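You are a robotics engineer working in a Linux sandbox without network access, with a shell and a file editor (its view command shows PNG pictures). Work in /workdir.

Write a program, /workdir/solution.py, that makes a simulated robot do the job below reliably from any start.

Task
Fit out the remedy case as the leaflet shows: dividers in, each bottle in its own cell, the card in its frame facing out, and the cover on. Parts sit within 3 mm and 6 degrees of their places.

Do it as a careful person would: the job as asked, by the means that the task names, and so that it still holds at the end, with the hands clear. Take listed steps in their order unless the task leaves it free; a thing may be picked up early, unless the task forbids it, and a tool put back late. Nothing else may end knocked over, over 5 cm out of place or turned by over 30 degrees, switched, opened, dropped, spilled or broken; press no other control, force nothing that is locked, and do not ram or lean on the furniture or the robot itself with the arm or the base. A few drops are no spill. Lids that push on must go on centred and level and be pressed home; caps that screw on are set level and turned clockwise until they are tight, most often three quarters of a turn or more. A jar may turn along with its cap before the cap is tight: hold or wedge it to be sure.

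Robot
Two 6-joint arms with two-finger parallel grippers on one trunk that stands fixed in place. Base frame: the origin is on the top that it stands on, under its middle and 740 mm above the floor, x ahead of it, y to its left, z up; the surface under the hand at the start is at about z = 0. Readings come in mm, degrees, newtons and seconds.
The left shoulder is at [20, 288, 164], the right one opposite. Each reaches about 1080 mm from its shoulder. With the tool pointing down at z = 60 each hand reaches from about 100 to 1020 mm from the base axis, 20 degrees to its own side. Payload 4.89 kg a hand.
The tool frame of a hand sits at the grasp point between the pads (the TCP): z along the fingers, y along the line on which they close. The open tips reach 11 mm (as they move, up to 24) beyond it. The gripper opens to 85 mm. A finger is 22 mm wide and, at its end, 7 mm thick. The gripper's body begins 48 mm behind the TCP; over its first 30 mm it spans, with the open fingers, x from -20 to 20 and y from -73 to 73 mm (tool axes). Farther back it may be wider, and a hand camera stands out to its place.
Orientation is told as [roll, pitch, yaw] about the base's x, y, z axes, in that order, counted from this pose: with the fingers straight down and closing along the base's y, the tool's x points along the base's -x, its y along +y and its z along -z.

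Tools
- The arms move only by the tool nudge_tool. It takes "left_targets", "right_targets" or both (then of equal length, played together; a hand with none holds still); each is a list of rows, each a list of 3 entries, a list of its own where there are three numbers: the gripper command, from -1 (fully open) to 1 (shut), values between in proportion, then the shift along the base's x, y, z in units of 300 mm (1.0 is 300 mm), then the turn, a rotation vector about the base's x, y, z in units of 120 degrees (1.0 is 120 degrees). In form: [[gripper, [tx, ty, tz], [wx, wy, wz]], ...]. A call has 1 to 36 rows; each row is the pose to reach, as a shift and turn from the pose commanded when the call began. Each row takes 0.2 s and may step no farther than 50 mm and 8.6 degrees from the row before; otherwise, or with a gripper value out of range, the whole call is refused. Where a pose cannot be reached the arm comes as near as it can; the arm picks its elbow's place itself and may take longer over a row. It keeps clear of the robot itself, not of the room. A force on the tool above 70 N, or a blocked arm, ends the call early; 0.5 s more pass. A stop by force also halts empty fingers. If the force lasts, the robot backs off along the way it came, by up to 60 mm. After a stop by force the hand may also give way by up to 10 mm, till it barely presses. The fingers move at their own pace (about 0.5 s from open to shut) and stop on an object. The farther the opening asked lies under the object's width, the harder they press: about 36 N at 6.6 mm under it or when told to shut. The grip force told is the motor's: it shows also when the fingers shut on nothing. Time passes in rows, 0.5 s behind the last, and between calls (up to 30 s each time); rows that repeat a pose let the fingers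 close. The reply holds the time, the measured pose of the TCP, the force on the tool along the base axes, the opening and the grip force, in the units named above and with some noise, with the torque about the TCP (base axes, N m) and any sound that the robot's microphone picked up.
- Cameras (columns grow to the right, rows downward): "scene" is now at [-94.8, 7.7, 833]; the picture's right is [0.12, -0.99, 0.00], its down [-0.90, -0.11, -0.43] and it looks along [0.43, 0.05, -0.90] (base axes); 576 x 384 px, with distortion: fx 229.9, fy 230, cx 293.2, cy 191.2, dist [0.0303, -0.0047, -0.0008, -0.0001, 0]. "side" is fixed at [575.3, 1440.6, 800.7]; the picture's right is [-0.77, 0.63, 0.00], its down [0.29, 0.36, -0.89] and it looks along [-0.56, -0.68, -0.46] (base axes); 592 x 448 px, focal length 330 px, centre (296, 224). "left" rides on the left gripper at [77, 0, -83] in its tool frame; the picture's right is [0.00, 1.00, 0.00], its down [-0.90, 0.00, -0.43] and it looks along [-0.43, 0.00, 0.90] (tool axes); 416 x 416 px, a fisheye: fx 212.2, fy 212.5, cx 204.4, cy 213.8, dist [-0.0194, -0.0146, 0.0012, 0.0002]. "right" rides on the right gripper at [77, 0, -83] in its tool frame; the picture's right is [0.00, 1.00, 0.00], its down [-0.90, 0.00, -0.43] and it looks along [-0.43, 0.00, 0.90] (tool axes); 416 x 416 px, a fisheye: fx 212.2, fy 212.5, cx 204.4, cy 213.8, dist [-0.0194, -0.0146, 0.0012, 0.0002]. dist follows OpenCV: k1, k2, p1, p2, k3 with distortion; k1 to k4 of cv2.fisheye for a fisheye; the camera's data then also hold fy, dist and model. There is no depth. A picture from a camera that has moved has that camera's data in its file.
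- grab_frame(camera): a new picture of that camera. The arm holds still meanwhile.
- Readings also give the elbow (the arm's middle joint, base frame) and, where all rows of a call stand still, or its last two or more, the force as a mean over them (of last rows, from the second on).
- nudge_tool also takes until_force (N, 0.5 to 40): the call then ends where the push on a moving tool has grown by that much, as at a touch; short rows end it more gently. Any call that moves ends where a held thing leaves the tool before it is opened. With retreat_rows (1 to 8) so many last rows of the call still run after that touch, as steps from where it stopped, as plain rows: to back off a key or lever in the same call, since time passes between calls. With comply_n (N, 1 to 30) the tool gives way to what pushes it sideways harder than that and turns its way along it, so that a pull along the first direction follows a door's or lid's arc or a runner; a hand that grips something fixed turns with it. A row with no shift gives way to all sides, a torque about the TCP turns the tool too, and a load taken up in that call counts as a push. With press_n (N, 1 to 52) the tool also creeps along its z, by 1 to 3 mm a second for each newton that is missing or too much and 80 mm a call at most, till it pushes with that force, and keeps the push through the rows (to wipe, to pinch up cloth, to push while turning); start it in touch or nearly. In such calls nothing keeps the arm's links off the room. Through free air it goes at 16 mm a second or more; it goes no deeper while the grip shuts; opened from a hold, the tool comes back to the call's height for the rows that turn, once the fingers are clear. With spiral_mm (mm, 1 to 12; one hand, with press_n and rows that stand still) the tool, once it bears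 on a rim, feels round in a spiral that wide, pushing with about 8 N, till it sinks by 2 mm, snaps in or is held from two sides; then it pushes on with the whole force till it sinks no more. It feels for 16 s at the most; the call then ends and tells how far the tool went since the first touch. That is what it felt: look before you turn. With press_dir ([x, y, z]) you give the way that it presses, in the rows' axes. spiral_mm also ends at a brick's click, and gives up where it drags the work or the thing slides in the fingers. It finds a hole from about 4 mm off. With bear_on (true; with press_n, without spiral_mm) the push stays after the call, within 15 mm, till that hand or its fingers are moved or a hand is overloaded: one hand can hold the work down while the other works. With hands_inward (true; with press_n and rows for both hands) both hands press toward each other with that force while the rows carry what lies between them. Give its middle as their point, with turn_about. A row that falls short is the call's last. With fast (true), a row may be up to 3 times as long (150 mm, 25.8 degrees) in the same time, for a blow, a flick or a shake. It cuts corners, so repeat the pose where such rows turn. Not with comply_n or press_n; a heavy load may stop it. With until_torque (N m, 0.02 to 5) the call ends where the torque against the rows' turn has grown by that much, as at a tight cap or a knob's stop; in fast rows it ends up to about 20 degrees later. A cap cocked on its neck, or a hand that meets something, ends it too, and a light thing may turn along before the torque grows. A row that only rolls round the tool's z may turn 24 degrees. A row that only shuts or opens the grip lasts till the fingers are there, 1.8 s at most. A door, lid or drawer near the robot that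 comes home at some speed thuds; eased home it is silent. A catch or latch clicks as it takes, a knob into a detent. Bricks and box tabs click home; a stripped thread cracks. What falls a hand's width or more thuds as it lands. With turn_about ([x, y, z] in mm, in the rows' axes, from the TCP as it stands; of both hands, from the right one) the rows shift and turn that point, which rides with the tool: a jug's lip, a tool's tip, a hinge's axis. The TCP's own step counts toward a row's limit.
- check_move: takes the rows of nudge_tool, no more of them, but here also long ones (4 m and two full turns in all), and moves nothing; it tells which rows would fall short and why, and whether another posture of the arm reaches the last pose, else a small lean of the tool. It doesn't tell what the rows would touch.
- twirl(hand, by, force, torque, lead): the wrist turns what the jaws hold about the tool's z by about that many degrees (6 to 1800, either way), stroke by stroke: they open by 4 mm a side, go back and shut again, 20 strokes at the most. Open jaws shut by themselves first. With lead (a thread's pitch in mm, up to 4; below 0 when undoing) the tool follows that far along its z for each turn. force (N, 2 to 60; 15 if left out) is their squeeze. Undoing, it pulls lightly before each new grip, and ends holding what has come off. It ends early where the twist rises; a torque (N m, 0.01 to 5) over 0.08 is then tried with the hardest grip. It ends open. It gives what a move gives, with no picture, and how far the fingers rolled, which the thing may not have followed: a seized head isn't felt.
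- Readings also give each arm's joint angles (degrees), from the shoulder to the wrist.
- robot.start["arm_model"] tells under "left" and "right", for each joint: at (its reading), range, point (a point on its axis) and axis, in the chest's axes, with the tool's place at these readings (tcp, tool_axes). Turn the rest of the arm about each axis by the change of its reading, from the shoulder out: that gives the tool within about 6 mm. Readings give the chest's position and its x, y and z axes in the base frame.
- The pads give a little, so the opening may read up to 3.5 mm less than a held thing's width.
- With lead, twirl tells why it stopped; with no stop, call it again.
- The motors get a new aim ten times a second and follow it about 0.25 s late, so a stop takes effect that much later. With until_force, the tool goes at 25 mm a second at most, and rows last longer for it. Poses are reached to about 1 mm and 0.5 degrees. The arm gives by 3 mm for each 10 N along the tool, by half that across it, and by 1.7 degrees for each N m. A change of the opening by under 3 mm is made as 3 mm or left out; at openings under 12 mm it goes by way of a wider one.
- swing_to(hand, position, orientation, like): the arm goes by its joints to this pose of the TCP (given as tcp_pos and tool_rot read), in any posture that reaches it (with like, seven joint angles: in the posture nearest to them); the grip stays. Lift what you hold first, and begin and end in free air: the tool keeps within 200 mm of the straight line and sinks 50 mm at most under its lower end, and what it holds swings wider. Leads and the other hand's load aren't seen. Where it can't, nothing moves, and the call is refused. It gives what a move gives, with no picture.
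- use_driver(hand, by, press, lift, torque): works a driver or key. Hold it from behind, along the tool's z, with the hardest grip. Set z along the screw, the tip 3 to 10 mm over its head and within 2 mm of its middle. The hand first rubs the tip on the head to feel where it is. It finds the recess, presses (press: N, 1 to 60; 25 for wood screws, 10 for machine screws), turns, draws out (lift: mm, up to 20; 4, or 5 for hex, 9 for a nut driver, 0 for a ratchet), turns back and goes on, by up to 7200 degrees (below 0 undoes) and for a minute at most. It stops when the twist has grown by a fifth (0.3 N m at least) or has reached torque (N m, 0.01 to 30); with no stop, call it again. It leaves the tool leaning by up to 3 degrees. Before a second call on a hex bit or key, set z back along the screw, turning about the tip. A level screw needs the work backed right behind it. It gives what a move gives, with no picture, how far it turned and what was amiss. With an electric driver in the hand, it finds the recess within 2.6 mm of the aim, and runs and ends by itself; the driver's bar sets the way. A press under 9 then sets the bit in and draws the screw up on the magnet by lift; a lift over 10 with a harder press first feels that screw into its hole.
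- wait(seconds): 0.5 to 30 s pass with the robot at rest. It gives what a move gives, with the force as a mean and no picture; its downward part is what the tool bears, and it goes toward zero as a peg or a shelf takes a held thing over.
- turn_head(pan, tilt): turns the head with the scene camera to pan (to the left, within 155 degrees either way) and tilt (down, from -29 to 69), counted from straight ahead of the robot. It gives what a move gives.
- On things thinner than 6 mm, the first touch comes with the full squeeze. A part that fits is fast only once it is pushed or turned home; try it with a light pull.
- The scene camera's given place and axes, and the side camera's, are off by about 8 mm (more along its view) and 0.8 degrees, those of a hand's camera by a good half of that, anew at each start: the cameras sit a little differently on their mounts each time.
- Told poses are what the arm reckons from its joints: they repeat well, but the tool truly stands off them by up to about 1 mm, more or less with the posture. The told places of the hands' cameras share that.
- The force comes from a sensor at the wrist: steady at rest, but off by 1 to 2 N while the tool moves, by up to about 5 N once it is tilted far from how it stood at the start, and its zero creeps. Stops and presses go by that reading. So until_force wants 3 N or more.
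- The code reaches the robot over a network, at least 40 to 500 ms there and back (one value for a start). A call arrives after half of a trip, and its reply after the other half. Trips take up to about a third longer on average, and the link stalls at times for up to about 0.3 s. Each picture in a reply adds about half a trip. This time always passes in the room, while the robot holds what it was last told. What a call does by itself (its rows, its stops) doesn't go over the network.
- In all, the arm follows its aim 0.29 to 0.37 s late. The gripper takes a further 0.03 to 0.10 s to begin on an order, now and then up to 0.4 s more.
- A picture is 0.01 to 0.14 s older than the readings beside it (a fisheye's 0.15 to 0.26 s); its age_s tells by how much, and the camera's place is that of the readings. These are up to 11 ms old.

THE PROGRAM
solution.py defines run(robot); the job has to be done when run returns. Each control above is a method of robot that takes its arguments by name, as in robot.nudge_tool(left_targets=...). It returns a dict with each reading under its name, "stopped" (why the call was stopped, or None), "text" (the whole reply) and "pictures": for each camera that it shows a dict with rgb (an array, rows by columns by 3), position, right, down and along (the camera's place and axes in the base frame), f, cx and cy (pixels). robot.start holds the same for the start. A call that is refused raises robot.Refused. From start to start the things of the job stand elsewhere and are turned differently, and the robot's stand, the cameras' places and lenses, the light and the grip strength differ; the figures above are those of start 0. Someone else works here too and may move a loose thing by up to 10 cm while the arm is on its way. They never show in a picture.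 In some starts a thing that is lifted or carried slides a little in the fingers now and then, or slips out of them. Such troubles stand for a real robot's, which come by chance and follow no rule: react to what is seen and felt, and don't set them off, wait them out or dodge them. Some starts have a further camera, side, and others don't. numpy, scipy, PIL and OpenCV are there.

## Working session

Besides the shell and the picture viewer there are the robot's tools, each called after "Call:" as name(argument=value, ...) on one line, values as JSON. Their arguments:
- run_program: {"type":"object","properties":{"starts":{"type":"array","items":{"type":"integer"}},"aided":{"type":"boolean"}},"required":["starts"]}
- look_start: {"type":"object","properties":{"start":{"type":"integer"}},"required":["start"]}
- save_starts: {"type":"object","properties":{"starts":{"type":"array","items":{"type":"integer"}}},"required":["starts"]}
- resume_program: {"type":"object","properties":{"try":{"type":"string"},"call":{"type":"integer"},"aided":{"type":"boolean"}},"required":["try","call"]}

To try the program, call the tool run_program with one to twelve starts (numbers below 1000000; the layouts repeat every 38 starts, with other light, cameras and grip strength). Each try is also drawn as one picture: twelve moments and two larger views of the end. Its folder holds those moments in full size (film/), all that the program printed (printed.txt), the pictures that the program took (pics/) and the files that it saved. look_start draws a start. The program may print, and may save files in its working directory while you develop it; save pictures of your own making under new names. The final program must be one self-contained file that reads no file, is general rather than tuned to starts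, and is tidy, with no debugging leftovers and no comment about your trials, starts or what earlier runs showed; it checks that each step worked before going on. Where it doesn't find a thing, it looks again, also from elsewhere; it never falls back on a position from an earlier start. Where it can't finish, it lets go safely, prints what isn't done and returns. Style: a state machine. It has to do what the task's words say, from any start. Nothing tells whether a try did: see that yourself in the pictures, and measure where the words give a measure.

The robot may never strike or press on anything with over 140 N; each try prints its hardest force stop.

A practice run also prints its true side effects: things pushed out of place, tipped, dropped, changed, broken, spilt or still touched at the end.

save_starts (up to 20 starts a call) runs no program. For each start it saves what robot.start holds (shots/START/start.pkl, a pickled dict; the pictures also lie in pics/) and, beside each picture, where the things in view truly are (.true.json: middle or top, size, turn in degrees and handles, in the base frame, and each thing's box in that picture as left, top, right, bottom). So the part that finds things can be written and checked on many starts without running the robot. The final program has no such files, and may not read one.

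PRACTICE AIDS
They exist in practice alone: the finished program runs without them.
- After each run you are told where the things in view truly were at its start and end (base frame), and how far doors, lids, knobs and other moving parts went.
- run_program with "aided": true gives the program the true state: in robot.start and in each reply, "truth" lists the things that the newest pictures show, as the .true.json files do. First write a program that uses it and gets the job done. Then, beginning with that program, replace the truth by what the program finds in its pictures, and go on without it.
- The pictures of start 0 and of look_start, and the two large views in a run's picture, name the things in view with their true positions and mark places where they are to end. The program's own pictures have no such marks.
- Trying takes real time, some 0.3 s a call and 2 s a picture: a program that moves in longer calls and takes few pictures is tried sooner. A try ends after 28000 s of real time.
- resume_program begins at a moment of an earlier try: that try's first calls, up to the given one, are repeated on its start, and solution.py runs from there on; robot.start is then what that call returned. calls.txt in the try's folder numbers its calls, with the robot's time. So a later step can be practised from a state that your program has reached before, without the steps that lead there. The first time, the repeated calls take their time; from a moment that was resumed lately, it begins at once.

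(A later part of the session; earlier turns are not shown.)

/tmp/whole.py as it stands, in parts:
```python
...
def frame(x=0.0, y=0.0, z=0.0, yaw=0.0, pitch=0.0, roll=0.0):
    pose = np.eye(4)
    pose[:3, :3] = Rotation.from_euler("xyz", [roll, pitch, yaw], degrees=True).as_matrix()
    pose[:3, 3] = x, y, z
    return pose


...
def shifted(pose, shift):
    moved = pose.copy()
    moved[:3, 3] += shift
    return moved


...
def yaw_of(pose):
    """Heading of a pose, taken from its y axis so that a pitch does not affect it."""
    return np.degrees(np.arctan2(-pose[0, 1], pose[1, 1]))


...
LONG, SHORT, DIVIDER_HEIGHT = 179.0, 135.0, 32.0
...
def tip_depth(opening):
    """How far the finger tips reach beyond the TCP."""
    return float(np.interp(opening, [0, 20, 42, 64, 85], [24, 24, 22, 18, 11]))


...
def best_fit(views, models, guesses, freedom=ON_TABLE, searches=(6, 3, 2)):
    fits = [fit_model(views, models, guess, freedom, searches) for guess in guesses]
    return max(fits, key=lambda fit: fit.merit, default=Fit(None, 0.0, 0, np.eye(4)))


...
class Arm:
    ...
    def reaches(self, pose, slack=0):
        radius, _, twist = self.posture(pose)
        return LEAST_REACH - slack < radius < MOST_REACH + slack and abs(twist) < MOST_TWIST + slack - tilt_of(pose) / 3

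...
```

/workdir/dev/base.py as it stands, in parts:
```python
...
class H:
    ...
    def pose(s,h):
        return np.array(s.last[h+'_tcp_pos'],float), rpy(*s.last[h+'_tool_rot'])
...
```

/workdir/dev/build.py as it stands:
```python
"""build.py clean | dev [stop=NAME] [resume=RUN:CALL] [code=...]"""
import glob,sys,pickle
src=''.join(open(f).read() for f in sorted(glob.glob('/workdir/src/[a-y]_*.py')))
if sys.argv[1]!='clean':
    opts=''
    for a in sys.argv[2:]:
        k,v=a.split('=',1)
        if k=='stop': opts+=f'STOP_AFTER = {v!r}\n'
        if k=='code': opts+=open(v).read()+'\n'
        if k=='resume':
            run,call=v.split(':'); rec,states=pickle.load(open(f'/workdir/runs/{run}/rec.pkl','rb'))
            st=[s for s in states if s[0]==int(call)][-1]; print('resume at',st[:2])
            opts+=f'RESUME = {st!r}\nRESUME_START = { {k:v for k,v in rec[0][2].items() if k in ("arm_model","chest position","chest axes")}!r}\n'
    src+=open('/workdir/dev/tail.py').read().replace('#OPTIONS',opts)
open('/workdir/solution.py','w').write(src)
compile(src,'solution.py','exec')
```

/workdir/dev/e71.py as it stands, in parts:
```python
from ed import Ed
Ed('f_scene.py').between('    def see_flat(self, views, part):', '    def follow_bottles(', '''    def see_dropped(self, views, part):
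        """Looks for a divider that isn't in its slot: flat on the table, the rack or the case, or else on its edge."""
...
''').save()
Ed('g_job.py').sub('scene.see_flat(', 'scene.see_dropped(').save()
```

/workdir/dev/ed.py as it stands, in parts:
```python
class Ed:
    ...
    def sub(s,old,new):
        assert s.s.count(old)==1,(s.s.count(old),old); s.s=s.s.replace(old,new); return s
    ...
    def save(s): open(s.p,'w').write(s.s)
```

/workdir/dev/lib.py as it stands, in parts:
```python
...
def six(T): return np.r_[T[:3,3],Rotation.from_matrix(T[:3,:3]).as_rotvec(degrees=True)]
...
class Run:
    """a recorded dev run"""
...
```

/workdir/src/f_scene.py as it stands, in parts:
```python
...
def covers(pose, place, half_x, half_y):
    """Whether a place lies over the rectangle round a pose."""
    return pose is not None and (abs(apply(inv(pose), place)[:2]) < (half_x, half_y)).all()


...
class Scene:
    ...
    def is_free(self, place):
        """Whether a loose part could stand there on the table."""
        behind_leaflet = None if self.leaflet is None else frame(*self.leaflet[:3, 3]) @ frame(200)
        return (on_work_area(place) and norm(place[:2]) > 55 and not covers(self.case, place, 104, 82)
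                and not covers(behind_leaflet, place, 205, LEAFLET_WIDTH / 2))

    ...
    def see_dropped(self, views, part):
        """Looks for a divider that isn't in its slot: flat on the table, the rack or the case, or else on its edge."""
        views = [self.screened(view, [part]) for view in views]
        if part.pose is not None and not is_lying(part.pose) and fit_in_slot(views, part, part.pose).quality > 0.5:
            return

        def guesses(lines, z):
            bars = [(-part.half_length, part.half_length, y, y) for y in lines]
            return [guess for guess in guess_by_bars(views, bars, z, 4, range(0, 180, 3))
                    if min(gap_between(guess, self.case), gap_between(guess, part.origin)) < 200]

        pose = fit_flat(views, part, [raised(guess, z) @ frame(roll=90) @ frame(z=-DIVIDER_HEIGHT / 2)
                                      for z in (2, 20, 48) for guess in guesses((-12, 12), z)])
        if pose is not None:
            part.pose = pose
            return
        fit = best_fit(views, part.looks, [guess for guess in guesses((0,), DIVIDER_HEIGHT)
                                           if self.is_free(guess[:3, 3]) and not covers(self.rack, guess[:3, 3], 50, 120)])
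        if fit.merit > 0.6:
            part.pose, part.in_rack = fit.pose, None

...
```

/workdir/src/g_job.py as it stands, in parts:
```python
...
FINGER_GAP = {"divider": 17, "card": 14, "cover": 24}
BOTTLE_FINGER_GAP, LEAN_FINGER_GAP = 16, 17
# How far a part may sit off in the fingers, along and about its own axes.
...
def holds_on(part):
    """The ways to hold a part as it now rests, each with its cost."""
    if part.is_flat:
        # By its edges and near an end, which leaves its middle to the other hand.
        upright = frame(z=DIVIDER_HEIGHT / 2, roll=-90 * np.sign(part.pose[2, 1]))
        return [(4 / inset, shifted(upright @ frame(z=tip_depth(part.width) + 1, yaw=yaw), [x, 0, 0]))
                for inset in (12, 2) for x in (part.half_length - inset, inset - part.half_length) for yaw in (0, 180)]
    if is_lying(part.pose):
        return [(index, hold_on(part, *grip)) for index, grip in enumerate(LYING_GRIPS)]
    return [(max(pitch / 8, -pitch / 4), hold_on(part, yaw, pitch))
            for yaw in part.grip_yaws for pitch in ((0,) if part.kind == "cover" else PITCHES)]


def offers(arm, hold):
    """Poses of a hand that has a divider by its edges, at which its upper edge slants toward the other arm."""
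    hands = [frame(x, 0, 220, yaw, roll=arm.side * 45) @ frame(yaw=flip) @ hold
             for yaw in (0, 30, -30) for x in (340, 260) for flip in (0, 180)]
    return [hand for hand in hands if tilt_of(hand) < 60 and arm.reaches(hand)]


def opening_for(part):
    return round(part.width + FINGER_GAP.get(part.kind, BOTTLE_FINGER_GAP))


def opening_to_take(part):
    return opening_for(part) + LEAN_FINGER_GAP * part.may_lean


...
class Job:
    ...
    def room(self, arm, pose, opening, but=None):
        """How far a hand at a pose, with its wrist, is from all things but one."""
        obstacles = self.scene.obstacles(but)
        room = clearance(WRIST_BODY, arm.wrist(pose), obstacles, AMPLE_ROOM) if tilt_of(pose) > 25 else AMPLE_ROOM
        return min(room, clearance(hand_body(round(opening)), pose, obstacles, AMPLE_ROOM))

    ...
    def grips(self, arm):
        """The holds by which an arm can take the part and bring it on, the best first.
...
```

```bash
cd /workdir; cat > dev/e72.py <<'EOF'
from ed import Ed
(Ed('g_job.py').sub('BOTTLE_FINGER_GAP, LEAN_FINGER_GAP = 16, 17', 'BOTTLE_FINGER_GAP, FLAT_FINGER_GAP, LEAN_FINGER_GAP = 16, 10, 17')
 .sub('    return round(part.width + FINGER_GAP.get(part.kind, BOTTLE_FINGER_GAP))', '    return round(part.width + (FLAT_FINGER_GAP if part.is_flat else FINGER_GAP.get(part.kind, BOTTLE_FINGER_GAP)))')
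 .sub('''        return [(4 / inset, shifted(upright @ frame(z=tip_depth(part.width) + 1, yaw=yaw), [x, 0, 0]))
                for inset in (12, 2) for x in (part.half_length - inset, inset - part.half_length) for yaw in (0, 180)]''',
'''        return [(cost, shifted(upright @ frame(z=tip_depth(part.width) + 1, yaw=yaw), [end * distance, 0, 0]))
                for cost, distance in enumerate(part.half_length - np.array([12, 22, 2, 35])) if distance > 45
                for end in (1, -1) for yaw in (0, 180)]''').save())
Ed('f_scene.py').sub('''        fit = best_fit(views, part.looks, [guess for guess in guesses((0,), DIVIDER_HEIGHT)
                                           if self.is_free(guess[:3, 3]) and not covers(self.rack, guess[:3, 3], 50, 120)])
''','''        on_table = [guess for guess in guesses((0,), DIVIDER_HEIGHT)
                    if self.is_free(guess[:3, 3]) and not covers(self.rack, guess[:3, 3], 50, 120)]
        fit = best_fit(views, part.looks, on_table)
''').save()
EOF
cd dev; python3 e72.py; cat > t89.py <<'EOF'
from lib import *
r=Run('043_start115')
job=r.job(103,after=True); sc=job.scene; part=job.part
print(six(part.pose), six(sc.cover.pose), six(sc.case))
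part.is_flat=True; job.is_direct=False
for arm in job.arms:
    for cost,hold in holds_on(part):
        hand=part.pose@hold
        print(arm.name,cost,hand[:3,3],round(yaw_of(hand)),arm.reaches(hand),round(job.room(arm,hand,opening_to_take(part),part),1), len(offers(arm,hold)))
    print([ (round(c,1),p[0][:3,3]) for c,h,p in job.grips(arm)])
EOF
python3 t89.py; python3 log.py 043_start117 120 160 | grep -v '^fit \(fit_in\|nlarg\|see_case\)' | cut -c1-150 | head -60
```

```text
[330.   307.22   3.58  19.18 119.04 115.73] [440.42 175.29   0.     0.     0.    92.4 ] [265.54 200.21   0.     0.     0.   -89.41]
left 0 [261.68 347.51  26.9 ] 162 False 2.7 6
left 0 [261.68 347.51  26.9 ] -18 False 2.7 2
left 0 [408.76 298.58  27.16] 162 True -26.6 6
left 0 [408.76 298.58  27.16] -18 True -26.6 3
left 1 [271.17 344.35  26.92] 162 False -3.3 6
left 1 [271.17 344.35  26.92] -18 False -3.3 2
left 1 [399.27 301.74  27.14] 162 True -23.0 6
left 1 [399.27 301.74  27.14] -18 True -23.0 3
left 2 [252.19 350.66  26.88] 162 False -4.5 6
left 2 [252.19 350.66  26.88] -18 False -4.5 2
left 2 [418.25 295.42  27.18] 162 True -29.5 6
left 2 [418.25 295.42  27.18] -18 True -29.5 3
left 3 [283.51 340.25  26.94] 162 True -5.7 6
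left 3 [283.51 340.25  26.94] -18 True -5.7 2
left 3 [386.93 305.84  27.12] 162 True -18.4 6
left 3 [386.93 305.84  27.12] -18 True -18.4 3
[]
right 0 [261.68 347.51  26.9 ] 162 True 2.7 3
right 0 [261.68 347.51  26.9 ] -18 True 2.7 6
right 0 [408.76 298.58  27.16] 162 True -26.6 2
right 0 [408.76 298.58  27.16] -18 True -26.6 6
right 1 [271.17 344.35  26.92] 162 True -3.3 3
right 1 [271.17 344.35  26.92] -18 True -3.3 6
right 1 [399.27 301.74  27.14] 162 True -23.0 2
right 1 [399.27 301.74  27.14] -18 True -23.0 6
right 2 [252.19 350.66  26.88] 162 True -4.5 3
right 2 [252.19 350.66  26.88] -18 True -4.5 6
right 2 [418.25 295.42  27.18] 162 True -29.5 2
right 2 [418.25 295.42  27.18] -18 True -29.5 6
right 3 [283.51 340.25  26.94] 162 True -5.7 3
right 3 [283.51 340.25  26.94] -18 True -5.7 6
right 3 [386.93 305.84  27.12] 162 True -18.4 2
right 3 [386.93 305.84  27.12] -18 True -18.4 6
[(np.float64(12.0), array([261.68, 347.51,  26.9 ])), (np.float64(12.0), array([261.68, 347.51,  26.9 ])), (np.float64(12.2), array([261.68, 347.51,  26.9 ])), (np.float64(12.2), array([261.68, 347.51,  26.9 ]))]
#120 pic
#122 213s r rows 7  pos [470.1,-330.1,299.4] rot [-0.2,0,0.1] F [-0.4,-0.1,0] T [0.02,-0.08,0] w 85.1
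#123 pic
#125 216s r rows 9  pos [469.4,-130,300.1] rot [-0.1,0,0.1] F [0,0,0] T [0.03,-0.03,0] w 85.1
#126 pic
#128 218s r rows 7  pos [329.9,-130.2,330.2] rot [0,9.8,0.1] F [0.8,0.7,-0.3] T [-0.08,0.09,0.03] w 85.1
#129 pic
fit see_rack q 0.67 n 1650 at [315.7,411.7,0,0,0,-92.7] moved [0.9,-1.9,0,0,0,0.2]
fit fit_flat q 0.91 n 743 at [332.7,331.1,12.8,90.2,-6.6,66.2] moved [-5.6,10.8,0.7,0.2,0.2,6.6]
fit fit_flat q 0.91 n 743 at [332.7,331.1,12.9,90.3,-6.6,66.2] moved [-0,0.1,-0,0.1,0,0]
fit fit_flat q 0.82 n 742 at [362.1,318.6,12.3,90.3,6.4,-113.8] moved [-0.3,-0.4,0.1,0.5,-0,0.3]
fit fit_flat q 0.53 n 349 at [63.5,190,-34.8,62.8,1.2,91.9] moved [0.4,-36.8,8.1,-27.2,-1.1,-1.2]
fit fit_flat q 0.52 n 358 at [63.9,189.9,-35,60.8,1.2,91.8] moved [-0,-0.3,0.3,-1.9,-0.1,-0.1]
fit fit_flat q 0.55 n 355 at [93,191,-17.3,117.8,-1.1,-88.3] moved [0.3,2.1,-2.2,0.5,-0.2,0]
fit fit_flat q 0.28 n 398 at [62,220,0.9,89.3,-28.1,93.9] moved [-6.7,-1.1,8.3,-1.7,-1.9,28.1]
fit fit_flat q 0.28 n 391 at [62.4,220.6,1.7,88.7,-28.1,93.9] moved [0.9,0.5,0.4,-0.6,-0,0.1]
fit fit_flat q 0.27 n 393 at [94.5,222.5,3.4,91.4,28.1,-86.2] moved [-1.4,1.7,-0.6,0.7,-0.1,0]
fit fit_flat q 0.91 n 741 at [332.7,331.1,12.9,90.5,-6.6,66.2] moved [-3.4,-7.1,-0.4,0.6,0.2,6.6]
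fit fit_flat q 0.91 n 746 at [332.7,331,12.9,90.5,-6.6,66.2] moved [-0,0,-0,-0,0,0]
fit fit_flat q 0.82 n 742 at [362.1,318.6,12.2,90.1,6.4,-113.8] moved [-0.3,-0.4,0.1,0.6,-0,0.2]
fit fit_flat q 0.36 n 342 at [76.1,203.6,42.2,106.1,0.4,106.3] moved [-8.7,22.2,12.7,16,13.3,-0.4]
fit fit_flat q 0.35 n 342 at [76.6,203.8,42.9,108.1,0.3,106.8] moved [-0,0.7,0.3,2,0.5,-0]
fit fit_flat q 0.32 n 344 at [106.2,212.2,33.4,72.1,-0.1,-73.6] moved [0.1,0.2,-0.5,-1.8,0.2,-0.3]
fit fit_flat q 0.32 n 412 at [78.9,208.1,43.4,86.1,-11.9,100.6] moved [-22,23.4,16.1,-2.9,4.5,11.9]
fit fit_flat q 0.36 n 390 at [79.6,208.7,45.3,84.9,-9.6,102.2] moved [0.9,1.7,0.9,-1,1.7,-2.2]
fit fit_flat q 0.30 n 414 at [112.5,212.7,50.7,91.8,10,-78] moved [0.1,5.2,-2.3,-2.3,1.4,1.8]
fit fit_flat q 0.46 n 400 at [72.1,213.1,52.9,100,-0.8,88.3] moved [6.6,4.9,-3,9.9,-4.7,0.8]
fit fit_flat q 0.46 n 401 at [72.6,213.1,53.7,100.7,-0.9,88.1] moved [0.1,0.9,0.3,0.8,-0.1,0.1]
fit fit_flat q 0.41 n 400 at [103.4,212.3,46.5,79.3,0.7,-91.7] moved [-0.1,-0.9,0.1,-0.8,-0,0.1]
fit fit_flat q 0.54 n 593 at [191.1,124.3,46.1,36.3,0.1,1.1] moved [-0.4,-1.9,4.2,-53.7,1.1,-0.1]
fit fit_flat q 0.54 n 594 at [191,124.3,46.1,36,0.1,1.1] moved [-0.1,-0,0,-0.3,-0,0]
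fit fit_flat q 0.54 n 608 at [190.8,105.5,72.3,144.3,-0.3,-178.8] moved [0.8,0.4,-0.2,0.6,0.2,0.1]
cpu 23.4
CHOOSE
APPROACH long divider 2
#131 245s r rows 12  pos [450.2,-286.3,599.7] rot [0,-0.1,0.1] F [-0.2,-0.3,-0.1] T [0.04,-0.04,0] w 85.1
#133 249s l rows 15  pos [377.2,392.2,160.5] rot [0.6,-6.7,66.4] F [0.5,-0.4,1.2] T [0.06,0.08,0.02] w 16.8
#134 251s l rows 3  pos [377.2,392.3,159.9] rot [0.6,-6.7,66.4] F [0.4,-0.5,1] T [0.07,0.05,0.01] w 48.8
#135 pic
#137 253s l rows 5  pos [327,414,160.4] rot [0.6,-6.7,66.4] F [0.9,-0.5,0.8] T [0.08,0.13,0.01] w 48.8
#138 pic
#140 255s l rows 6  pos [427.8,370.4,159.5] rot [0.6,-6.7,66.4] F [0.2,-0.1,0.1] T [0.04,0.03,0.01] w 48.8
#141 pic
fit fit_flat q 0.96 n 462 at [333.6,330.8,14.7,95.5,-6.7,66] moved [0.3,1.7,1,5,-0.2,0.1]
fit fit_flat q 0.96 n 462 at [333.6,330.8,14.7,95.6,-6.7,66] moved [0,0,0,0.1,-0,0]
fit fit_flat q 0.77 n 459 at [362.9,318.2,11.7,84.4,6.7,-114] moved [-0.1,0.1,-0,-0,-0,0]
GRASP long divider 2
#142 258s l rows 7  pos [380.4,391.4,60.5] rot [5.6,-6.9,65.7] F [0.9,-0.1,0.3] T [0.03,0.13,0.02] w 48.8
#143 260s l rows 4 uf6} pos [380.4,391.1,46] rot [5.5,-6.9,65.8] F [0.8,-0.6,0.4] T [0.09,0.12,0.03] w 48.8
#144 262s l rows 9 uf3} pos [380.5,391.1,38.3] rot [5.5,-6.9,65.7] F [0.7,0.5,0.8] T [-0.07,0.1,0.03] w 48.8
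#145 264s l rows 3  pos [381.4,391.1,40.8] rot [5.6,-6.6,65.7] F [2.2,-2.5,8.2] T [0,0.08,-0.01] w 32
#146 pic
fit see_hold q 0.53 n 115 at [334.1,330.7,14.8,95.6,-6.5,65.7] moved [-0.1,-0.1,0,0,0,-0.1]
HAND_OVER long divider 2
#147 267s l rows 9  pos [380,391.5,146.5] rot [5.8,-6.7,65.7] F [0.4,0.2,0.2] T [-0.01,0.07,0.01] w 32
#149 271s l rows 14  pos [416.4,1.9,245.2] rot [-45.2,-0.1,-0.1] F [-0.6,0.5,0.4] T [-0.05,-0.11,0.05] w 32
#151 274s r rows 13  pos [339.2,-74.1,295.1] rot [44.8,0.1,0] F [2.9,-1,-0.7] T [0.19,0.22,0.33] w 85.1
#152 276s r rows 3  pos [339.2,-74.1,295] rot [44.8,0.1,0] F [2.6,-1.1,-0.7] T [0.21,0.2,0.3] w 38.4
#153 280s r rows 16 uf5} pos [339.9,-24.6,244.6] rot [44.8,0.1,0] F [2.5,-1,-0.8] T [0.22,0.19,0.3] w 38.4
#154 282s r rows 3  pos [339.8,-24.6,244.6] rot [44.4,0.2,0] F [2.3,-0.8,-0.7] T [-0.01,0.2,0.28] w 4.4
```

```bash
cd /workdir; python3 dev/build.py clean; awk 'length>120' solution.py; grep -n "truth\|open(\|pickle" solution.py; python3 -m pyflakes solution.py 2>/dev/null; rm -rf /tmp/src_D; cp -r src /tmp/src_D; cp solution.py /tmp/solution_D.py
```

```text
(no output)
```

Call:
run_program(starts=[2000,2001,2002,2003,2004,2005,2006,2007,2008,2009,2010,2011])

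```text
start 2000: the program ran to its end; ended at 1127 s after 495 calls; force stops 0; side effects: none; picture: runs/044_start2000/film.png
truly, at the start (base frame, mm): walnut remedy case middle [300.0, -99.0, 24.0], turned -89.0 degrees; long divider middle [470.0, 202.0, 22.0], turned -65.0 degrees; long divider middle [503.0, 218.0, 22.0], turned -65.0 degrees; short divider middle [373.0, 156.0, 22.0], turned -65.0 degrees; short divider middle [405.0, 171.0, 22.0], turned -65.0 degrees; short divider middle [438.0, 187.0, 22.0], turned -65.0 degrees; yarrow dropper bottle middle [485.0, -267.0, 52.0], turned -168.0 degrees; arnica dropper bottle middle [206.0, 132.0, 52.0], turned -105.0 degrees; valerian dropper bottle middle [443.0, -361.0, 52.0], turned -78.0 degrees; nettle dropper bottle middle [278.0, -349.0, 52.0], turned 16.0 degrees; sage spray bottle middle [163.0, -50.0, 47.0], turned 166.0 degrees; chamomile spray bottle middle [423.0, -267.0, 47.0], turned -32.0 degrees; hawthorn spray bottle middle [110.0, -114.0, 47.0], turned 20.0 degrees; juniper spray bottle middle [362.0, -301.0, 47.0], turned -23.0 degrees; skullcap pill bottle middle [81.0, -197.0, 35.0], turned 59.0 degrees; fennel pill bottle middle [589.0, -315.0, 35.0], turned 147.0 degrees
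truly, at the end (base frame, mm): walnut remedy case middle [301.0, -103.0, 24.0], turned -89.0 degrees; long divider middle [283.0, -103.0, 24.0], turned -89.0 degrees; long divider middle [327.0, -102.0, 24.0], turned -89.0 degrees; short divider middle [305.0, -59.0, 24.0], turned 1.0 degrees; short divider middle [306.0, -146.0, 24.0], turned -179.0 degrees; short divider middle [305.0, -103.0, 24.0], turned 1.0 degrees; yarrow dropper bottle middle [347.0, -37.0, 60.0], turned -138.0 degrees; arnica dropper bottle middle [349.0, -80.0, 60.0], turned -105.0 degrees; valerian dropper bottle middle [349.0, -124.0, 60.0], turned -3.0 degrees; nettle dropper bottle middle [349.0, -168.0, 60.0], turned 91.0 degrees; sage spray bottle middle [305.0, -37.0, 55.0], turned 107.0 degrees; chamomile spray bottle middle [305.0, -81.0, 55.0], turned -77.0 degrees; hawthorn spray bottle middle [306.0, -126.0, 55.0], turned 6.0 degrees; juniper spray bottle middle [306.0, -170.0, 55.0], turned 113.0 degrees; skullcap pill bottle middle [261.0, -38.0, 43.0], turned 15.0 degrees; fennel pill bottle middle [261.0, -82.0, 43.0], turned -168.0 degrees
The case is fitted out.

start 2001: the program ran to its end; ended at 903 s after 476 calls; force stops 0; side effects: none; picture: runs/044_start2001/film.png
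truly, at the start (base frame, mm): walnut remedy case middle [306.0, 40.0, 24.0], turned -90.0 degrees; long divider middle [314.0, 334.0, 22.0], turned -59.0 degrees; long divider middle [345.0, 353.0, 22.0], turned -59.0 degrees; short divider middle [221.0, 279.0, 22.0], turned -59.0 degrees; short divider middle [252.0, 297.0, 22.0], turned -59.0 degrees; short divider middle [283.0, 316.0, 22.0], turned -59.0 degrees; yarrow dropper bottle middle [144.0, -170.0, 52.0], turned 175.0 degrees; arnica dropper bottle middle [137.0, 160.0, 52.0], turned 95.0 degrees; valerian dropper bottle middle [195.0, 66.0, 52.0], turned -86.0 degrees; nettle dropper bottle middle [392.0, -238.0, 52.0], turned 51.0 degrees; sage spray bottle middle [64.0, -137.0, 47.0], turned -103.0 degrees; chamomile spray bottle middle [506.0, -130.0, 47.0], turned 173.0 degrees; hawthorn spray bottle middle [325.0, -239.0, 47.0], turned -61.0 degrees; juniper spray bottle middle [245.0, -184.0, 47.0], turned 58.0 degrees; skullcap pill bottle middle [298.0, -113.0, 35.0], turned -126.0 degrees; fennel pill bottle middle [188.0, -277.0, 35.0], turned -96.0 degrees
truly, at the end (base frame, mm): walnut remedy case middle [309.0, 34.0, 24.0], turned -90.0 degrees; long divider middle [291.0, 34.0, 24.0], turned -90.0 degrees; long divider middle [335.0, 35.0, 24.0], turned -90.0 degrees; short divider middle [313.0, 79.0, 24.0], turned 1.0 degrees; short divider middle [314.0, -10.0, 24.0], turned 0.0 degrees; short divider middle [313.0, 35.0, 24.0], turned 0.0 degrees; arnica dropper bottle middle [356.0, 56.0, 60.0], turned 80.0 degrees; valerian dropper bottle middle [356.0, 12.0, 60.0], turned -100.0 degrees; nettle dropper bottle middle [358.0, -31.0, 60.0], turned 51.0 degrees; sage spray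 bottle middle [312.0, 100.0, 55.0], turned -57.0 degrees; hawthorn spray bottle middle [313.0, 13.0, 55.0], turned -46.0 degrees; skullcap pill bottle middle [268.0, 100.0, 43.0], turned -96.0 degrees; cayenne pill bottle middle [269.0, -31.0, 43.0], turned -134.0 degrees; first aid card middle [235.0, 35.0, 35.0], turned -90.0 degrees; walnut case cover middle [314.0, 34.0, 92.0], turned -90.0 degrees
The case is fitted out.

start 2002: the program ran to its end; ended at 1031 s after 483 calls; force stops 0; side effects: none; picture: runs/044_start2002/film.png
truly, at the start (base frame, mm): walnut remedy case middle [275.0, 64.0, 24.0], turned -95.0 degrees; long divider middle [419.0, 243.0, 22.0], turned -104.0 degrees; long divider middle [453.0, 234.0, 22.0], turned -104.0 degrees; short divider middle [314.0, 269.0, 22.0], turned -104.0 degrees; short divider middle [349.0, 260.0, 22.0], turned -104.0 degrees; short divider middle [384.0, 252.0, 22.0], turned -104.0 degrees; yarrow dropper bottle middle [131.0, 21.0, 52.0], turned -96.0 degrees; arnica dropper bottle middle [199.0, -191.0, 52.0], turned 152.0 degrees; valerian dropper bottle middle [522.0, -177.0, 52.0], turned -157.0 degrees; nettle dropper bottle middle [305.0, -312.0, 52.0], turned -96.0 degrees; sage spray bottle middle [129.0, -192.0, 47.0], turned 7.0 degrees; chamomile spray bottle middle [234.0, -252.0, 47.0], turned 100.0 degrees; hawthorn spray bottle middle [535.0, -286.0, 47.0], turned 15.0 degrees; juniper spray bottle middle [351.0, -189.0, 47.0], turned -27.0 degrees; skullcap pill bottle middle [385.0, -252.0, 35.0], turned 8.0 degrees; fennel pill bottle middle [358.0, -125.0, 35.0], turned -167.0 degrees
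truly, at the end (base frame, mm): walnut remedy case middle [268.0, 63.0, 24.0], turned -95.0 degrees; long divider middle [250.0, 65.0, 24.0], turned -95.0 degrees; long divider middle [294.0, 61.0, 24.0], turned -95.0 degrees; short divider middle [276.0, 107.0, 24.0], turned 175.0 degrees; short divider middle [268.0, 19.0, 24.0], turned 175.0 degrees; short divider middle [272.0, 63.0, 24.0], turned 175.0 degrees; yarrow dropper bottle middle [321.0, 125.0, 60.0], turned -101.0 degrees; arnica dropper bottle middle [318.0, 81.0, 60.0], turned 146.0 degrees; valerian dropper bottle middle [314.0, 37.0, 60.0], turned -177.0 degrees; nettle dropper bottle middle [311.0, -7.0, 60.0], turned -102.0 degrees; sage spray bottle middle [278.0, 128.0, 55.0], turned 47.0 degrees; chamomile spray bottle middle [274.0, 85.0, 55.0], turned 110.0 degrees; hawthorn spray bottle middle [270.0, 41.0, 55.0], turned 55.0 degrees; juniper spray bottle middle [266.0, -3.0, 55.0], turned -2.0 degrees; fennel pill bottle middle [229.0, 89.0, 43.0], turned -156.0 degrees; ginger pill bottle middle [225.0, 45.0, 43.0], turned -51.0 degrees
The case is fitted out.

start 2003: the program ran to its end; ended at 1017 s after 528 calls; force stops 0; side effects: none; picture: runs/044_start2003/film.png
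truly, at the start (base frame, mm): walnut remedy case middle [224.0, 41.0, 24.0], turned -94.0 degrees; long divider middle [336.0, 292.0, 22.0], turned -94.0 degrees; long divider middle [372.0, 289.0, 22.0], turned -94.0 degrees; short divider middle [228.0, 300.0, 22.0], turned -94.0 degrees; short divider middle [264.0, 297.0, 22.0], turned -94.0 degrees; short divider middle [300.0, 294.0, 22.0], turned -94.0 degrees; yarrow dropper bottle middle [173.0, -186.0, 52.0], turned 76.0 degrees; arnica dropper bottle middle [51.0, -185.0, 52.0], turned -125.0 degrees; valerian dropper bottle middle [142.0, -120.0, 52.0], turned 1.0 degrees; nettle dropper bottle middle [382.0, -117.0, 52.0], turned 145.0 degrees; sage spray bottle middle [96.0, 84.0, 47.0], turned -73.0 degrees; chamomile spray bottle middle [61.0, -82.0, 47.0], turned -180.0 degrees; hawthorn spray bottle middle [479.0, -167.0, 47.0], turned 8.0 degrees; juniper spray bottle middle [263.0, -206.0, 47.0], turned 1.0 degrees; skullcap pill bottle middle [101.0, -5.0, 35.0], turned -78.0 degrees; fennel pill bottle middle [452.0, -105.0, 35.0], turned -133.0 degrees
truly, at the end (base frame, mm): walnut remedy case middle [223.0, 39.0, 24.0], turned -94.0 degrees; long divider middle [204.0, 41.0, 24.0], turned 86.0 degrees; long divider middle [248.0, 37.0, 24.0], turned -94.0 degrees; short divider middle [230.0, 82.0, 24.0], turned -4.0 degrees; short divider middle [223.0, -5.0, 24.0], turned 176.0 degrees; short divider middle [226.0, 39.0, 24.0], turned 176.0 degrees; yarrow dropper bottle middle [275.0, 101.0, 60.0], turned 101.0 degrees; arnica dropper bottle middle [271.0, 58.0, 60.0], turned -130.0 degrees; valerian dropper bottle middle [268.0, 14.0, 60.0], turned 11.0 degrees; nettle dropper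 bottle middle [266.0, -30.0, 60.0], turned 171.0 degrees; sage spray bottle middle [231.0, 105.0, 55.0], turned -147.0 degrees; chamomile spray bottle middle [228.0, 60.0, 55.0], turned 131.0 degrees; hawthorn spray bottle middle [224.0, 16.0, 55.0], turned 34.0 degrees; juniper spray bottle middle [222.0, -27.0, 55.0], turned 116.0 degrees; skullcap pill bottle middle [188.0, 107.0, 43.0], turned 68.0 degrees; fennel pill bottle middle [183.0, 64.0, 43.0], turned -123.0 degrees
The case is fitted out.

start 2004: the program ran to its end; ended at 987 s after 522 calls; force stops 0; side effects: none; picture: runs/044_start2004/film.png
truly, at the start (base frame, mm): walnut remedy case middle [318.0, 53.0, 24.0], turned -87.0 degrees; long divider middle [352.0, 321.0, 22.0], turned -60.0 degrees; long divider middle [383.0, 339.0, 22.0], turned -60.0 degrees; short divider middle [258.0, 267.0, 22.0], turned -60.0 degrees; short divider middle [289.0, 285.0, 22.0], turned -60.0 degrees; short divider middle [320.0, 303.0, 22.0], turned -60.0 degrees; yarrow dropper bottle middle [381.0, -85.0, 52.0], turned -94.0 degrees; arnica dropper bottle middle [163.0, -36.0, 52.0], turned -141.0 degrees; valerian dropper bottle middle [576.0, -205.0, 52.0], turned -113.0 degrees; nettle dropper bottle middle [403.0, -161.0, 52.0], turned -7.0 degrees; sage spray bottle middle [405.0, -342.0, 47.0], turned -26.0 degrees; chamomile spray bottle middle [47.0, -194.0, 47.0], turned -126.0 degrees; hawthorn spray bottle middle [277.0, -89.0, 47.0], turned 0.0 degrees; juniper spray bottle middle [191.0, -213.0, 47.0], turned 84.0 degrees; skullcap pill bottle middle [153.0, 114.0, 35.0], turned 166.0 degrees; fennel pill bottle middle [249.0, -224.0, 35.0], turned 75.0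 degrees
truly, at the end (base frame, mm): walnut remedy case middle [324.0, 47.0, 24.0], turned -87.0 degrees; long divider middle [306.0, 46.0, 24.0], turned -87.0 degrees; long divider middle [350.0, 48.0, 24.0], turned -87.0 degrees; short divider middle [326.0, 91.0, 24.0], turned 3.0 degrees; short divider middle [330.0, 3.0, 24.0], turned 3.0 degrees; short divider middle [328.0, 47.0, 24.0], turned 3.0 degrees; yarrow dropper bottle middle [369.0, 115.0, 60.0], turned -76.0 degrees; arnica dropper bottle middle [371.0, 71.0, 60.0], turned -138.0 degrees; valerian dropper bottle middle [372.0, 27.0, 60.0], turned -65.0 degrees; sage spray bottle middle [324.0, 113.0, 55.0], turned -8.0 degrees; chamomile spray bottle middle [326.0, 69.0, 55.0], turned -139.0 degrees; hawthorn spray bottle middle [328.0, 24.0, 55.0], turned 17.0 degrees; juniper spray bottle middle [330.0, -19.0, 55.0], turned 102.0 degrees; skullcap pill bottle middle [280.0, 109.0, 43.0], turned 109.0 degrees; fennel pill bottle middle [282.0, 66.0, 43.0], turned 107.0 degrees; ginger pill bottle middle [284.0, 23.0, 43.0], turned -154.0 degrees
The case is fitted out.

start 2005: the program ran to its end; ended at 1051 s after 537 calls; force stops 0; side effects: none; picture: runs/044_start2005/film.png
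truly, at the start (base frame, mm): walnut remedy case middle [275.0, 15.0, 24.0], turned -89.0 degrees; long divider middle [255.0, 251.0, 22.0], turned -97.0 degrees; long divider middle [290.0, 247.0, 22.0], turned -97.0 degrees; short divider middle [148.0, 265.0, 22.0], turned -97.0 degrees; short divider middle [183.0, 260.0, 22.0], turned -97.0 degrees; short divider middle [219.0, 256.0, 22.0], turned -97.0 degrees; yarrow dropper bottle middle [95.0, 98.0, 52.0], turned -135.0 degrees; arnica dropper bottle middle [408.0, -142.0, 52.0], turned -114.0 degrees; valerian dropper bottle middle [145.0, -263.0, 52.0], turned 29.0 degrees; nettle dropper bottle middle [363.0, -314.0, 52.0], turned -3.0 degrees; sage spray bottle middle [127.0, -135.0, 47.0], turned 63.0 degrees; chamomile spray bottle middle [420.0, 269.0, 47.0], turned 83.0 degrees; hawthorn spray bottle middle [348.0, -164.0, 47.0], turned 118.0 degrees; juniper spray bottle middle [493.0, -141.0, 47.0], turned 165.0 degrees; skullcap pill bottle middle [283.0, -335.0, 35.0], turned -139.0 degrees; fennel pill bottle middle [53.0, -261.0, 35.0], turned -65.0 degrees
truly, at the end (base frame, mm): walnut remedy case middle [280.0, 12.0, 24.0], turned -89.0 degrees; long divider middle [262.0, 11.0, 24.0], turned -89.0 degrees; long divider middle [306.0, 12.0, 24.0], turned -89.0 degrees; short divider middle [283.0, 55.0, 24.0], turned 1.0 degrees; short divider middle [285.0, -32.0, 24.0], turned 1.0 degrees; short divider middle [284.0, 11.0, 24.0], turned 1.0 degrees; yarrow dropper bottle middle [326.0, 78.0, 60.0], turned -120.0 degrees; arnica dropper bottle middle [326.0, 34.0, 60.0], turned -129.0 degrees; valerian dropper bottle middle [328.0, -10.0, 60.0], turned 74.0 degrees; nettle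 dropper bottle middle [327.0, -53.0, 60.0], turned 58.0 degrees; sage spray bottle middle [283.0, 77.0, 55.0], turned 19.0 degrees; chamomile spray bottle middle [283.0, 34.0, 55.0], turned 83.0 degrees; hawthorn spray bottle middle [284.0, -11.0, 55.0], turned 149.0 degrees; juniper spray bottle middle [284.0, -54.0, 55.0], turned -165.0 degrees; skullcap pill bottle middle [238.0, 77.0, 43.0], turned -125.0 degrees; fennel pill bottle middle [238.0, 33.0, 43.0], turned -34.0 degrees
The case is fitted out.

start 2006: the program ran to its end; ended at 917 s after 480 calls; force stops 0; side effects: none; picture: runs/044_start2006/film.png
truly, at the start (base frame, mm): walnut remedy case middle [277.0, 165.0, 24.0], turned -177.0 degrees; long divider middle [373.0, 371.0, 22.0], turned -122.0 degrees; long divider middle [403.0, 352.0, 22.0], turned -122.0 degrees; short divider middle [281.0, 427.0, 22.0], turned -122.0 degrees; short divider middle [311.0, 409.0, 22.0], turned -122.0 degrees; short divider middle [342.0, 390.0, 22.0], turned -122.0 degrees; yarrow dropper bottle middle [462.0, 0.0, 52.0], turned 86.0 degrees; arnica dropper bottle middle [314.0, 32.0, 52.0], turned 50.0 degrees; valerian dropper bottle middle [280.0, -116.0, 52.0], turned 22.0 degrees; nettle dropper bottle middle [133.0, -152.0, 52.0], turned -170.0 degrees; sage spray bottle middle [72.0, 91.0, 47.0], turned 52.0 degrees; chamomile spray bottle middle [550.0, -160.0, 47.0], turned -16.0 degrees; hawthorn spray bottle middle [271.0, -230.0, 47.0], turned -92.0 degrees; juniper spray bottle middle [344.0, -191.0, 47.0], turned 53.0 degrees; skullcap pill bottle middle [276.0, -37.0, 35.0], turned 41.0 degrees; fennel pill bottle middle [347.0, -124.0, 35.0], turned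 -57.0 degrees
truly, at the end (base frame, mm): walnut remedy case middle [273.0, 157.0, 24.0], turned -177.0 degrees; long divider middle [272.0, 175.0, 24.0], turned -177.0 degrees; long divider middle [275.0, 131.0, 24.0], turned -177.0 degrees; short divider middle [317.0, 156.0, 24.0], turned -87.0 degrees; short divider middle [229.0, 151.0, 24.0], turned -87.0 degrees; short divider middle [273.0, 154.0, 24.0], turned -87.0 degrees; yarrow dropper bottle middle [341.0, 114.0, 60.0], turned 88.0 degrees; arnica dropper bottle middle [297.0, 111.0, 60.0], turned 68.0 degrees; valerian dropper bottle middle [254.0, 109.0, 60.0], turned 54.0 degrees; nettle dropper bottle middle [210.0, 107.0, 60.0], turned -122.0 degrees; sage spray bottle middle [339.0, 158.0, 55.0], turned 25.0 degrees; chamomile spray bottle middle [296.0, 154.0, 55.0], turned 77.0 degrees; hawthorn spray bottle middle [251.0, 152.0, 55.0], turned -75.0 degrees; juniper spray bottle middle [208.0, 149.0, 55.0], turned 71.0 degrees; skullcap pill bottle middle [336.0, 202.0, 43.0], turned -1.0 degrees; fennel pill bottle middle [293.0, 199.0, 43.0], turned -55.0 degrees
The case is fitted out.

start 2007: the program ran to its end; ended at 920 s after 470 calls; force stops 0; side effects: none; picture: runs/044_start2007/film.png
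truly, at the start (base frame, mm): walnut remedy case middle [207.0, 78.0, 24.0], turned 85.0 degrees; long divider middle [296.0, 364.0, 22.0], turned -68.0 degrees; long divider middle [330.0, 377.0, 22.0], turned -68.0 degrees; short divider middle [196.0, 324.0, 22.0], turned -68.0 degrees; short divider middle [229.0, 338.0, 22.0], turned -68.0 degrees; short divider middle [263.0, 351.0, 22.0], turned -68.0 degrees; yarrow dropper bottle middle [326.0, -167.0, 52.0], turned -82.0 degrees; arnica dropper bottle middle [-17.0, 105.0, 52.0], turned -97.0 degrees; valerian dropper bottle middle [184.0, -262.0, 52.0], turned -161.0 degrees; nettle dropper bottle middle [381.0, -242.0, 52.0], turned -89.0 degrees; sage spray bottle middle [272.0, -70.0, 47.0], turned 64.0 degrees; chamomile spray bottle middle [58.0, -136.0, 47.0], turned 32.0 degrees; hawthorn spray bottle middle [5.0, -208.0, 47.0], turned -5.0 degrees; juniper spray bottle middle [316.0, -294.0, 47.0], turned 70.0 degrees; skullcap pill bottle middle [131.0, -86.0, 35.0], turned 111.0 degrees; fennel pill bottle middle [166.0, -168.0, 35.0], turned -44.0 degrees
truly, at the end (base frame, mm): walnut remedy case middle [211.0, 77.0, 24.0], turned 85.0 degrees; long divider middle [230.0, 75.0, 24.0], turned -95.0 degrees; long divider middle [186.0, 79.0, 24.0], turned 85.0 degrees; short divider middle [204.0, 33.0, 24.0], turned -5.0 degrees; short divider middle [212.0, 121.0, 24.0], turned -5.0 degrees; short divider middle [207.0, 77.0, 24.0], turned -5.0 degrees; yarrow dropper bottle middle [157.0, 15.0, 60.0], turned -88.0 degrees; arnica dropper bottle middle [161.0, 59.0, 60.0], turned -87.0 degrees; sage spray bottle middle [202.0, 11.0, 55.0], turned 74.0 degrees; chamomile spray bottle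 middle [205.0, 56.0, 55.0], turned 56.0 degrees; hawthorn spray bottle middle [209.0, 99.0, 55.0], turned 34.0 degrees; juniper spray bottle middle [213.0, 142.0, 55.0], turned 80.0 degrees; skullcap pill bottle middle [246.0, 8.0, 43.0], turned 136.0 degrees; fennel pill bottle middle [250.0, 51.0, 43.0], turned -34.0 degrees; cayenne pill bottle middle [257.0, 139.0, 43.0], turned 69.0 degrees; walnut case cover middle [208.0, 76.0, 92.0], turned -95.0 degrees
The case is fitted out.

start 2008: the program ran to its end; ended at 1083 s after 541 calls; force stops 0; side effects: none; picture: runs/044_start2008/film.png
truly, at the start (base frame, mm): walnut remedy case middle [303.0, 61.0, 24.0], turned -92.0 degrees; long divider middle [304.0, 305.0, 22.0], turned -93.0 degrees; long divider middle [340.0, 302.0, 22.0], turned -93.0 degrees; short divider middle [196.0, 311.0, 22.0], turned -93.0 degrees; short divider middle [232.0, 309.0, 22.0], turned -93.0 degrees; short divider middle [268.0, 307.0, 22.0], turned -93.0 degrees; yarrow dropper bottle middle [113.0, 45.0, 52.0], turned 48.0 degrees; arnica dropper bottle middle [439.0, -208.0, 52.0], turned -157.0 degrees; valerian dropper bottle middle [492.0, -291.0, 52.0], turned -83.0 degrees; nettle dropper bottle middle [343.0, -320.0, 52.0], turned -89.0 degrees; sage spray bottle middle [302.0, -217.0, 47.0], turned -156.0 degrees; chamomile spray bottle middle [331.0, -143.0, 47.0], turned -160.0 degrees; hawthorn spray bottle middle [436.0, -85.0, 47.0], turned -91.0 degrees; juniper spray bottle middle [151.0, -208.0, 47.0], turned -62.0 degrees; skullcap pill bottle middle [169.0, -19.0, 35.0], turned 119.0 degrees; fennel pill bottle middle [252.0, -137.0, 35.0], turned 102.0 degrees
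truly, at the end (base frame, mm): walnut remedy case middle [303.0, 59.0, 24.0], turned -92.0 degrees; long divider middle [285.0, 60.0, 24.0], turned 88.0 degrees; long divider middle [329.0, 58.0, 24.0], turned -92.0 degrees; short divider middle [309.0, 103.0, 24.0], turned 178.0 degrees; short divider middle [306.0, 15.0, 24.0], turned -2.0 degrees; short divider middle [307.0, 59.0, 24.0], turned -2.0 degrees; yarrow dropper bottle middle [353.0, 124.0, 60.0], turned 46.0 degrees; arnica dropper bottle middle [352.0, 80.0, 60.0], turned -114.0 degrees; valerian dropper bottle middle [350.0, 36.0, 60.0], turned -25.0 degrees; nettle dropper bottle middle [348.0, -8.0, 60.0], turned -31.0 degrees; sage spray bottle middle [309.0, 125.0, 55.0], turned -172.0 degrees; chamomile spray bottle middle [307.0, 81.0, 55.0], turned -147.0 degrees; hawthorn spray bottle middle [306.0, 37.0, 55.0], turned -83.0 degrees; juniper spray bottle middle [304.0, -7.0, 55.0], turned -49.0 degrees; skullcap pill bottle middle [265.0, 127.0, 43.0], turned 57.0 degrees; fennel pill bottle middle [263.0, 82.0, 43.0], turned 115.0 degrees
The case is fitted out.

start 2009: the program ran to its end; ended at 1176 s after 588 calls; force stops 0; side effects: none; picture: runs/044_start2009/film.png
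truly, at the start (base frame, mm): walnut remedy case middle [294.0, 2.0, 24.0], turned -92.0 degrees; long divider middle [257.0, 259.0, 22.0], turned -72.0 degrees; long divider middle [291.0, 270.0, 22.0], turned -72.0 degrees; short divider middle [154.0, 225.0, 22.0], turned -72.0 degrees; short divider middle [188.0, 237.0, 22.0], turned -72.0 degrees; short divider middle [223.0, 248.0, 22.0], turned -72.0 degrees; yarrow dropper bottle middle [151.0, 26.0, 52.0], turned -151.0 degrees; arnica dropper bottle middle [362.0, -351.0, 52.0], turned 11.0 degrees; valerian dropper bottle middle [364.0, -238.0, 52.0], turned -12.0 degrees; nettle dropper bottle middle [132.0, -158.0, 52.0], turned -63.0 degrees; sage spray bottle middle [525.0, -276.0, 47.0], turned -18.0 degrees; chamomile spray bottle middle [475.0, -178.0, 47.0], turned -5.0 degrees; hawthorn spray bottle middle [140.0, -220.0, 47.0], turned 180.0 degrees; juniper spray bottle middle [128.0, -94.0, 47.0], turned 67.0 degrees; skullcap pill bottle middle [217.0, -139.0, 35.0], turned -42.0 degrees; fennel pill bottle middle [242.0, -251.0, 35.0], turned 87.0 degrees
truly, at the end (base frame, mm): walnut remedy case middle [298.0, -2.0, 24.0], turned -92.0 degrees; long divider middle [280.0, -1.0, 24.0], turned -92.0 degrees; long divider middle [324.0, -3.0, 24.0], turned -92.0 degrees; short divider middle [304.0, 42.0, 24.0], turned -2.0 degrees; short divider middle [301.0, -46.0, 24.0], turned -2.0 degrees; short divider middle [302.0, -2.0, 24.0], turned -2.0 degrees; yarrow dropper bottle middle [348.0, 62.0, 60.0], turned -123.0 degrees; arnica dropper bottle middle [347.0, 18.0, 60.0], turned 83.0 degrees; valerian dropper bottle middle [345.0, -26.0, 60.0], turned 31.0 degrees; nettle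 dropper bottle middle [343.0, -70.0, 60.0], turned -50.0 degrees; sage spray bottle middle [304.0, 64.0, 55.0], turned -20.0 degrees; chamomile spray bottle middle [303.0, 19.0, 55.0], turned 25.0 degrees; hawthorn spray bottle middle [301.0, -24.0, 55.0], turned -78.0 degrees; juniper spray bottle middle [298.0, -69.0, 55.0], turned 53.0 degrees; skullcap pill bottle middle [260.0, 65.0, 43.0], turned -75.0 degrees; fennel pill bottle middle [258.0, 20.0, 43.0], turned -19.0 degrees
The case is fitted out.

start 2010: the program ran to its end; ended at 1088 s after 475 calls; force stops 0; side effects: none; picture: runs/044_start2010/film.png
truly, at the start (base frame, mm): walnut remedy case middle [270.0, 29.0, 24.0], turned 84.0 degrees; long divider middle [291.0, 318.0, 22.0], turned -68.0 degrees; long divider middle [325.0, 331.0, 22.0], turned -68.0 degrees; short divider middle [191.0, 277.0, 22.0], turned -68.0 degrees; short divider middle [225.0, 290.0, 22.0], turned -68.0 degrees; short divider middle [258.0, 304.0, 22.0], turned -68.0 degrees; yarrow dropper bottle middle [413.0, -155.0, 52.0], turned 21.0 degrees; arnica dropper bottle middle [137.0, -48.0, 52.0], turned 163.0 degrees; valerian dropper bottle middle [221.0, -352.0, 52.0], turned -147.0 degrees; nettle dropper bottle middle [371.0, -356.0, 52.0], turned -90.0 degrees; sage spray bottle middle [473.0, -182.0, 47.0], turned 126.0 degrees; chamomile spray bottle middle [487.0, -289.0, 47.0], turned 77.0 degrees; hawthorn spray bottle middle [421.0, -288.0, 47.0], turned 179.0 degrees; juniper spray bottle middle [512.0, -121.0, 47.0], turned 86.0 degrees; skullcap pill bottle middle [105.0, 72.0, 35.0], turned 146.0 degrees; fennel pill bottle middle [343.0, -243.0, 35.0], turned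 109.0 degrees
truly, at the end (base frame, mm): walnut remedy case middle [275.0, 25.0, 24.0], turned 85.0 degrees; long divider middle [293.0, 23.0, 24.0], turned -95.0 degrees; long divider middle [249.0, 27.0, 24.0], turned -95.0 degrees; short divider middle [268.0, -19.0, 24.0], turned -5.0 degrees; short divider middle [275.0, 69.0, 24.0], turned -5.0 degrees; short divider middle [271.0, 25.0, 24.0], turned -5.0 degrees; yarrow dropper bottle middle [223.0, -38.0, 60.0], turned 16.0 degrees; arnica dropper bottle middle [226.0, 7.0, 60.0], turned 158.0 degrees; valerian dropper bottle middle [230.0, 50.0, 60.0], turned -137.0 degrees; nettle dropper bottle middle [233.0, 93.0, 60.0], turned -20.0 degrees; sage spray bottle middle [265.0, -40.0, 55.0], turned 106.0 degrees; chamomile spray bottle middle [268.0, 3.0, 55.0], turned 117.0 degrees; hawthorn spray bottle middle [272.0, 46.0, 55.0], turned -141.0 degrees; juniper spray bottle middle [277.0, 90.0, 55.0], turned 111.0 degrees; skullcap pill bottle middle [309.0, -45.0, 43.0], turned 66.0 degrees; fennel pill bottle middle [313.0, -1.0, 43.0], turned 134.0 degrees
The case is fitted out.

start 2011: the program ran to its end; ended at 990 s after 483 calls; force stops 0; side effects: none; picture: runs/044_start2011/film.png
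truly, at the start (base frame, mm): walnut remedy case middle [216.0, 25.0, 24.0], turned -23.0 degrees; long divider middle [412.0, 308.0, 22.0], turned -51.0 degrees; long divider middle [440.0, 331.0, 22.0], turned -51.0 degrees; short divider middle [328.0, 240.0, 22.0], turned -51.0 degrees; short divider middle [356.0, 263.0, 22.0], turned -51.0 degrees; short divider middle [384.0, 285.0, 22.0], turned -51.0 degrees; yarrow dropper bottle middle [358.0, -272.0, 52.0], turned 112.0 degrees; arnica dropper bottle middle [34.0, -85.0, 52.0], turned -138.0 degrees; valerian dropper bottle middle [207.0, -172.0, 52.0], turned 61.0 degrees; nettle dropper bottle middle [431.0, -108.0, 52.0], turned -62.0 degrees; sage spray bottle middle [140.0, -145.0, 47.0], turned -155.0 degrees; chamomile spray bottle middle [487.0, -229.0, 47.0], turned -153.0 degrees; hawthorn spray bottle middle [216.0, -281.0, 47.0], turned 78.0 degrees; juniper spray bottle middle [501.0, -296.0, 47.0], turned 166.0 degrees; skullcap pill bottle middle [552.0, -128.0, 35.0], turned -20.0 degrees; fennel pill bottle middle [278.0, -339.0, 35.0], turned 177.0 degrees
truly, at the end (base frame, mm): walnut remedy case middle [215.0, 19.0, 24.0], turned -23.0 degrees; long divider middle [208.0, 2.0, 24.0], turned -23.0 degrees; long divider middle [225.0, 42.0, 24.0], turned -23.0 degrees; short divider middle [176.0, 39.0, 24.0], turned -113.0 degrees; short divider middle [257.0, 6.0, 24.0], turned -113.0 degrees; short divider middle [217.0, 23.0, 24.0], turned -113.0 degrees; yarrow dropper bottle middle [174.0, 88.0, 60.0], turned 119.0 degrees; arnica dropper bottle middle [213.0, 71.0, 60.0], turned -86.0 degrees; valerian dropper bottle middle [254.0, 54.0, 60.0], turned 68.0 degrees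; nettle dropper bottle middle [295.0, 38.0, 60.0], turned -55.0 degrees; sage spray bottle middle [155.0, 48.0, 55.0], turned 167.0 degrees; chamomile spray bottle middle [196.0, 31.0, 55.0], turned -176.0 degrees; hawthorn spray bottle middle [237.0, 14.0, 55.0], turned 70.0 degrees; skullcap pill bottle middle [138.0, 6.0, 43.0], turned 17.0 degrees; fennel pill bottle middle [179.0, -10.0, 43.0], turned -146.0 degrees; ginger pill bottle middle [219.0, -27.0, 43.0], turned -111.0 degrees
The case is fitted out.
```

```bash
cd /workdir; ls runs/044_start2000 runs/044_start2000/film | head -30; ls runs/044_start2000/pics | tail -8; tail -12 runs/044_start2000/calls.txt | cut -c1-200; python3 - <<'EOF'
from PIL import Image
im=Image.open('/workdir/runs/044_start2000/film.png'); print(im.size)
EOF
```

```text
runs/044_start2000:
calls.txt
film
film.png
pics
printed.txt
solution.py

runs/044_start2000/film:
00_0s.png
01_45s.png
02_74s.png
03_138s.png
04_208s.png
05_263s.png
06_371s.png
07_464s.png
08_643s.png
09_886s.png
10_983s.png
11_1127s.png
522_right.json
522_right.png
526_right.json
526_right.png
530_right.json
530_right.png
535_right.json
535_right.png
484 1094.7 s nudge_tool
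485 1102.9 s nudge_tool
486 1105.8 s nudge_tool
487 1108.9 s nudge_tool
488 1110.7 s nudge_tool
489 1112.6 s nudge_tool
490 1114.7 s nudge_tool
491 1116.1 s nudge_tool
492 1121.0 s nudge_tool
493 1122.5 s nudge_tool
494 1122.9 s check_move
495 1127.0 s nudge_tool
(1280, 1000)
```

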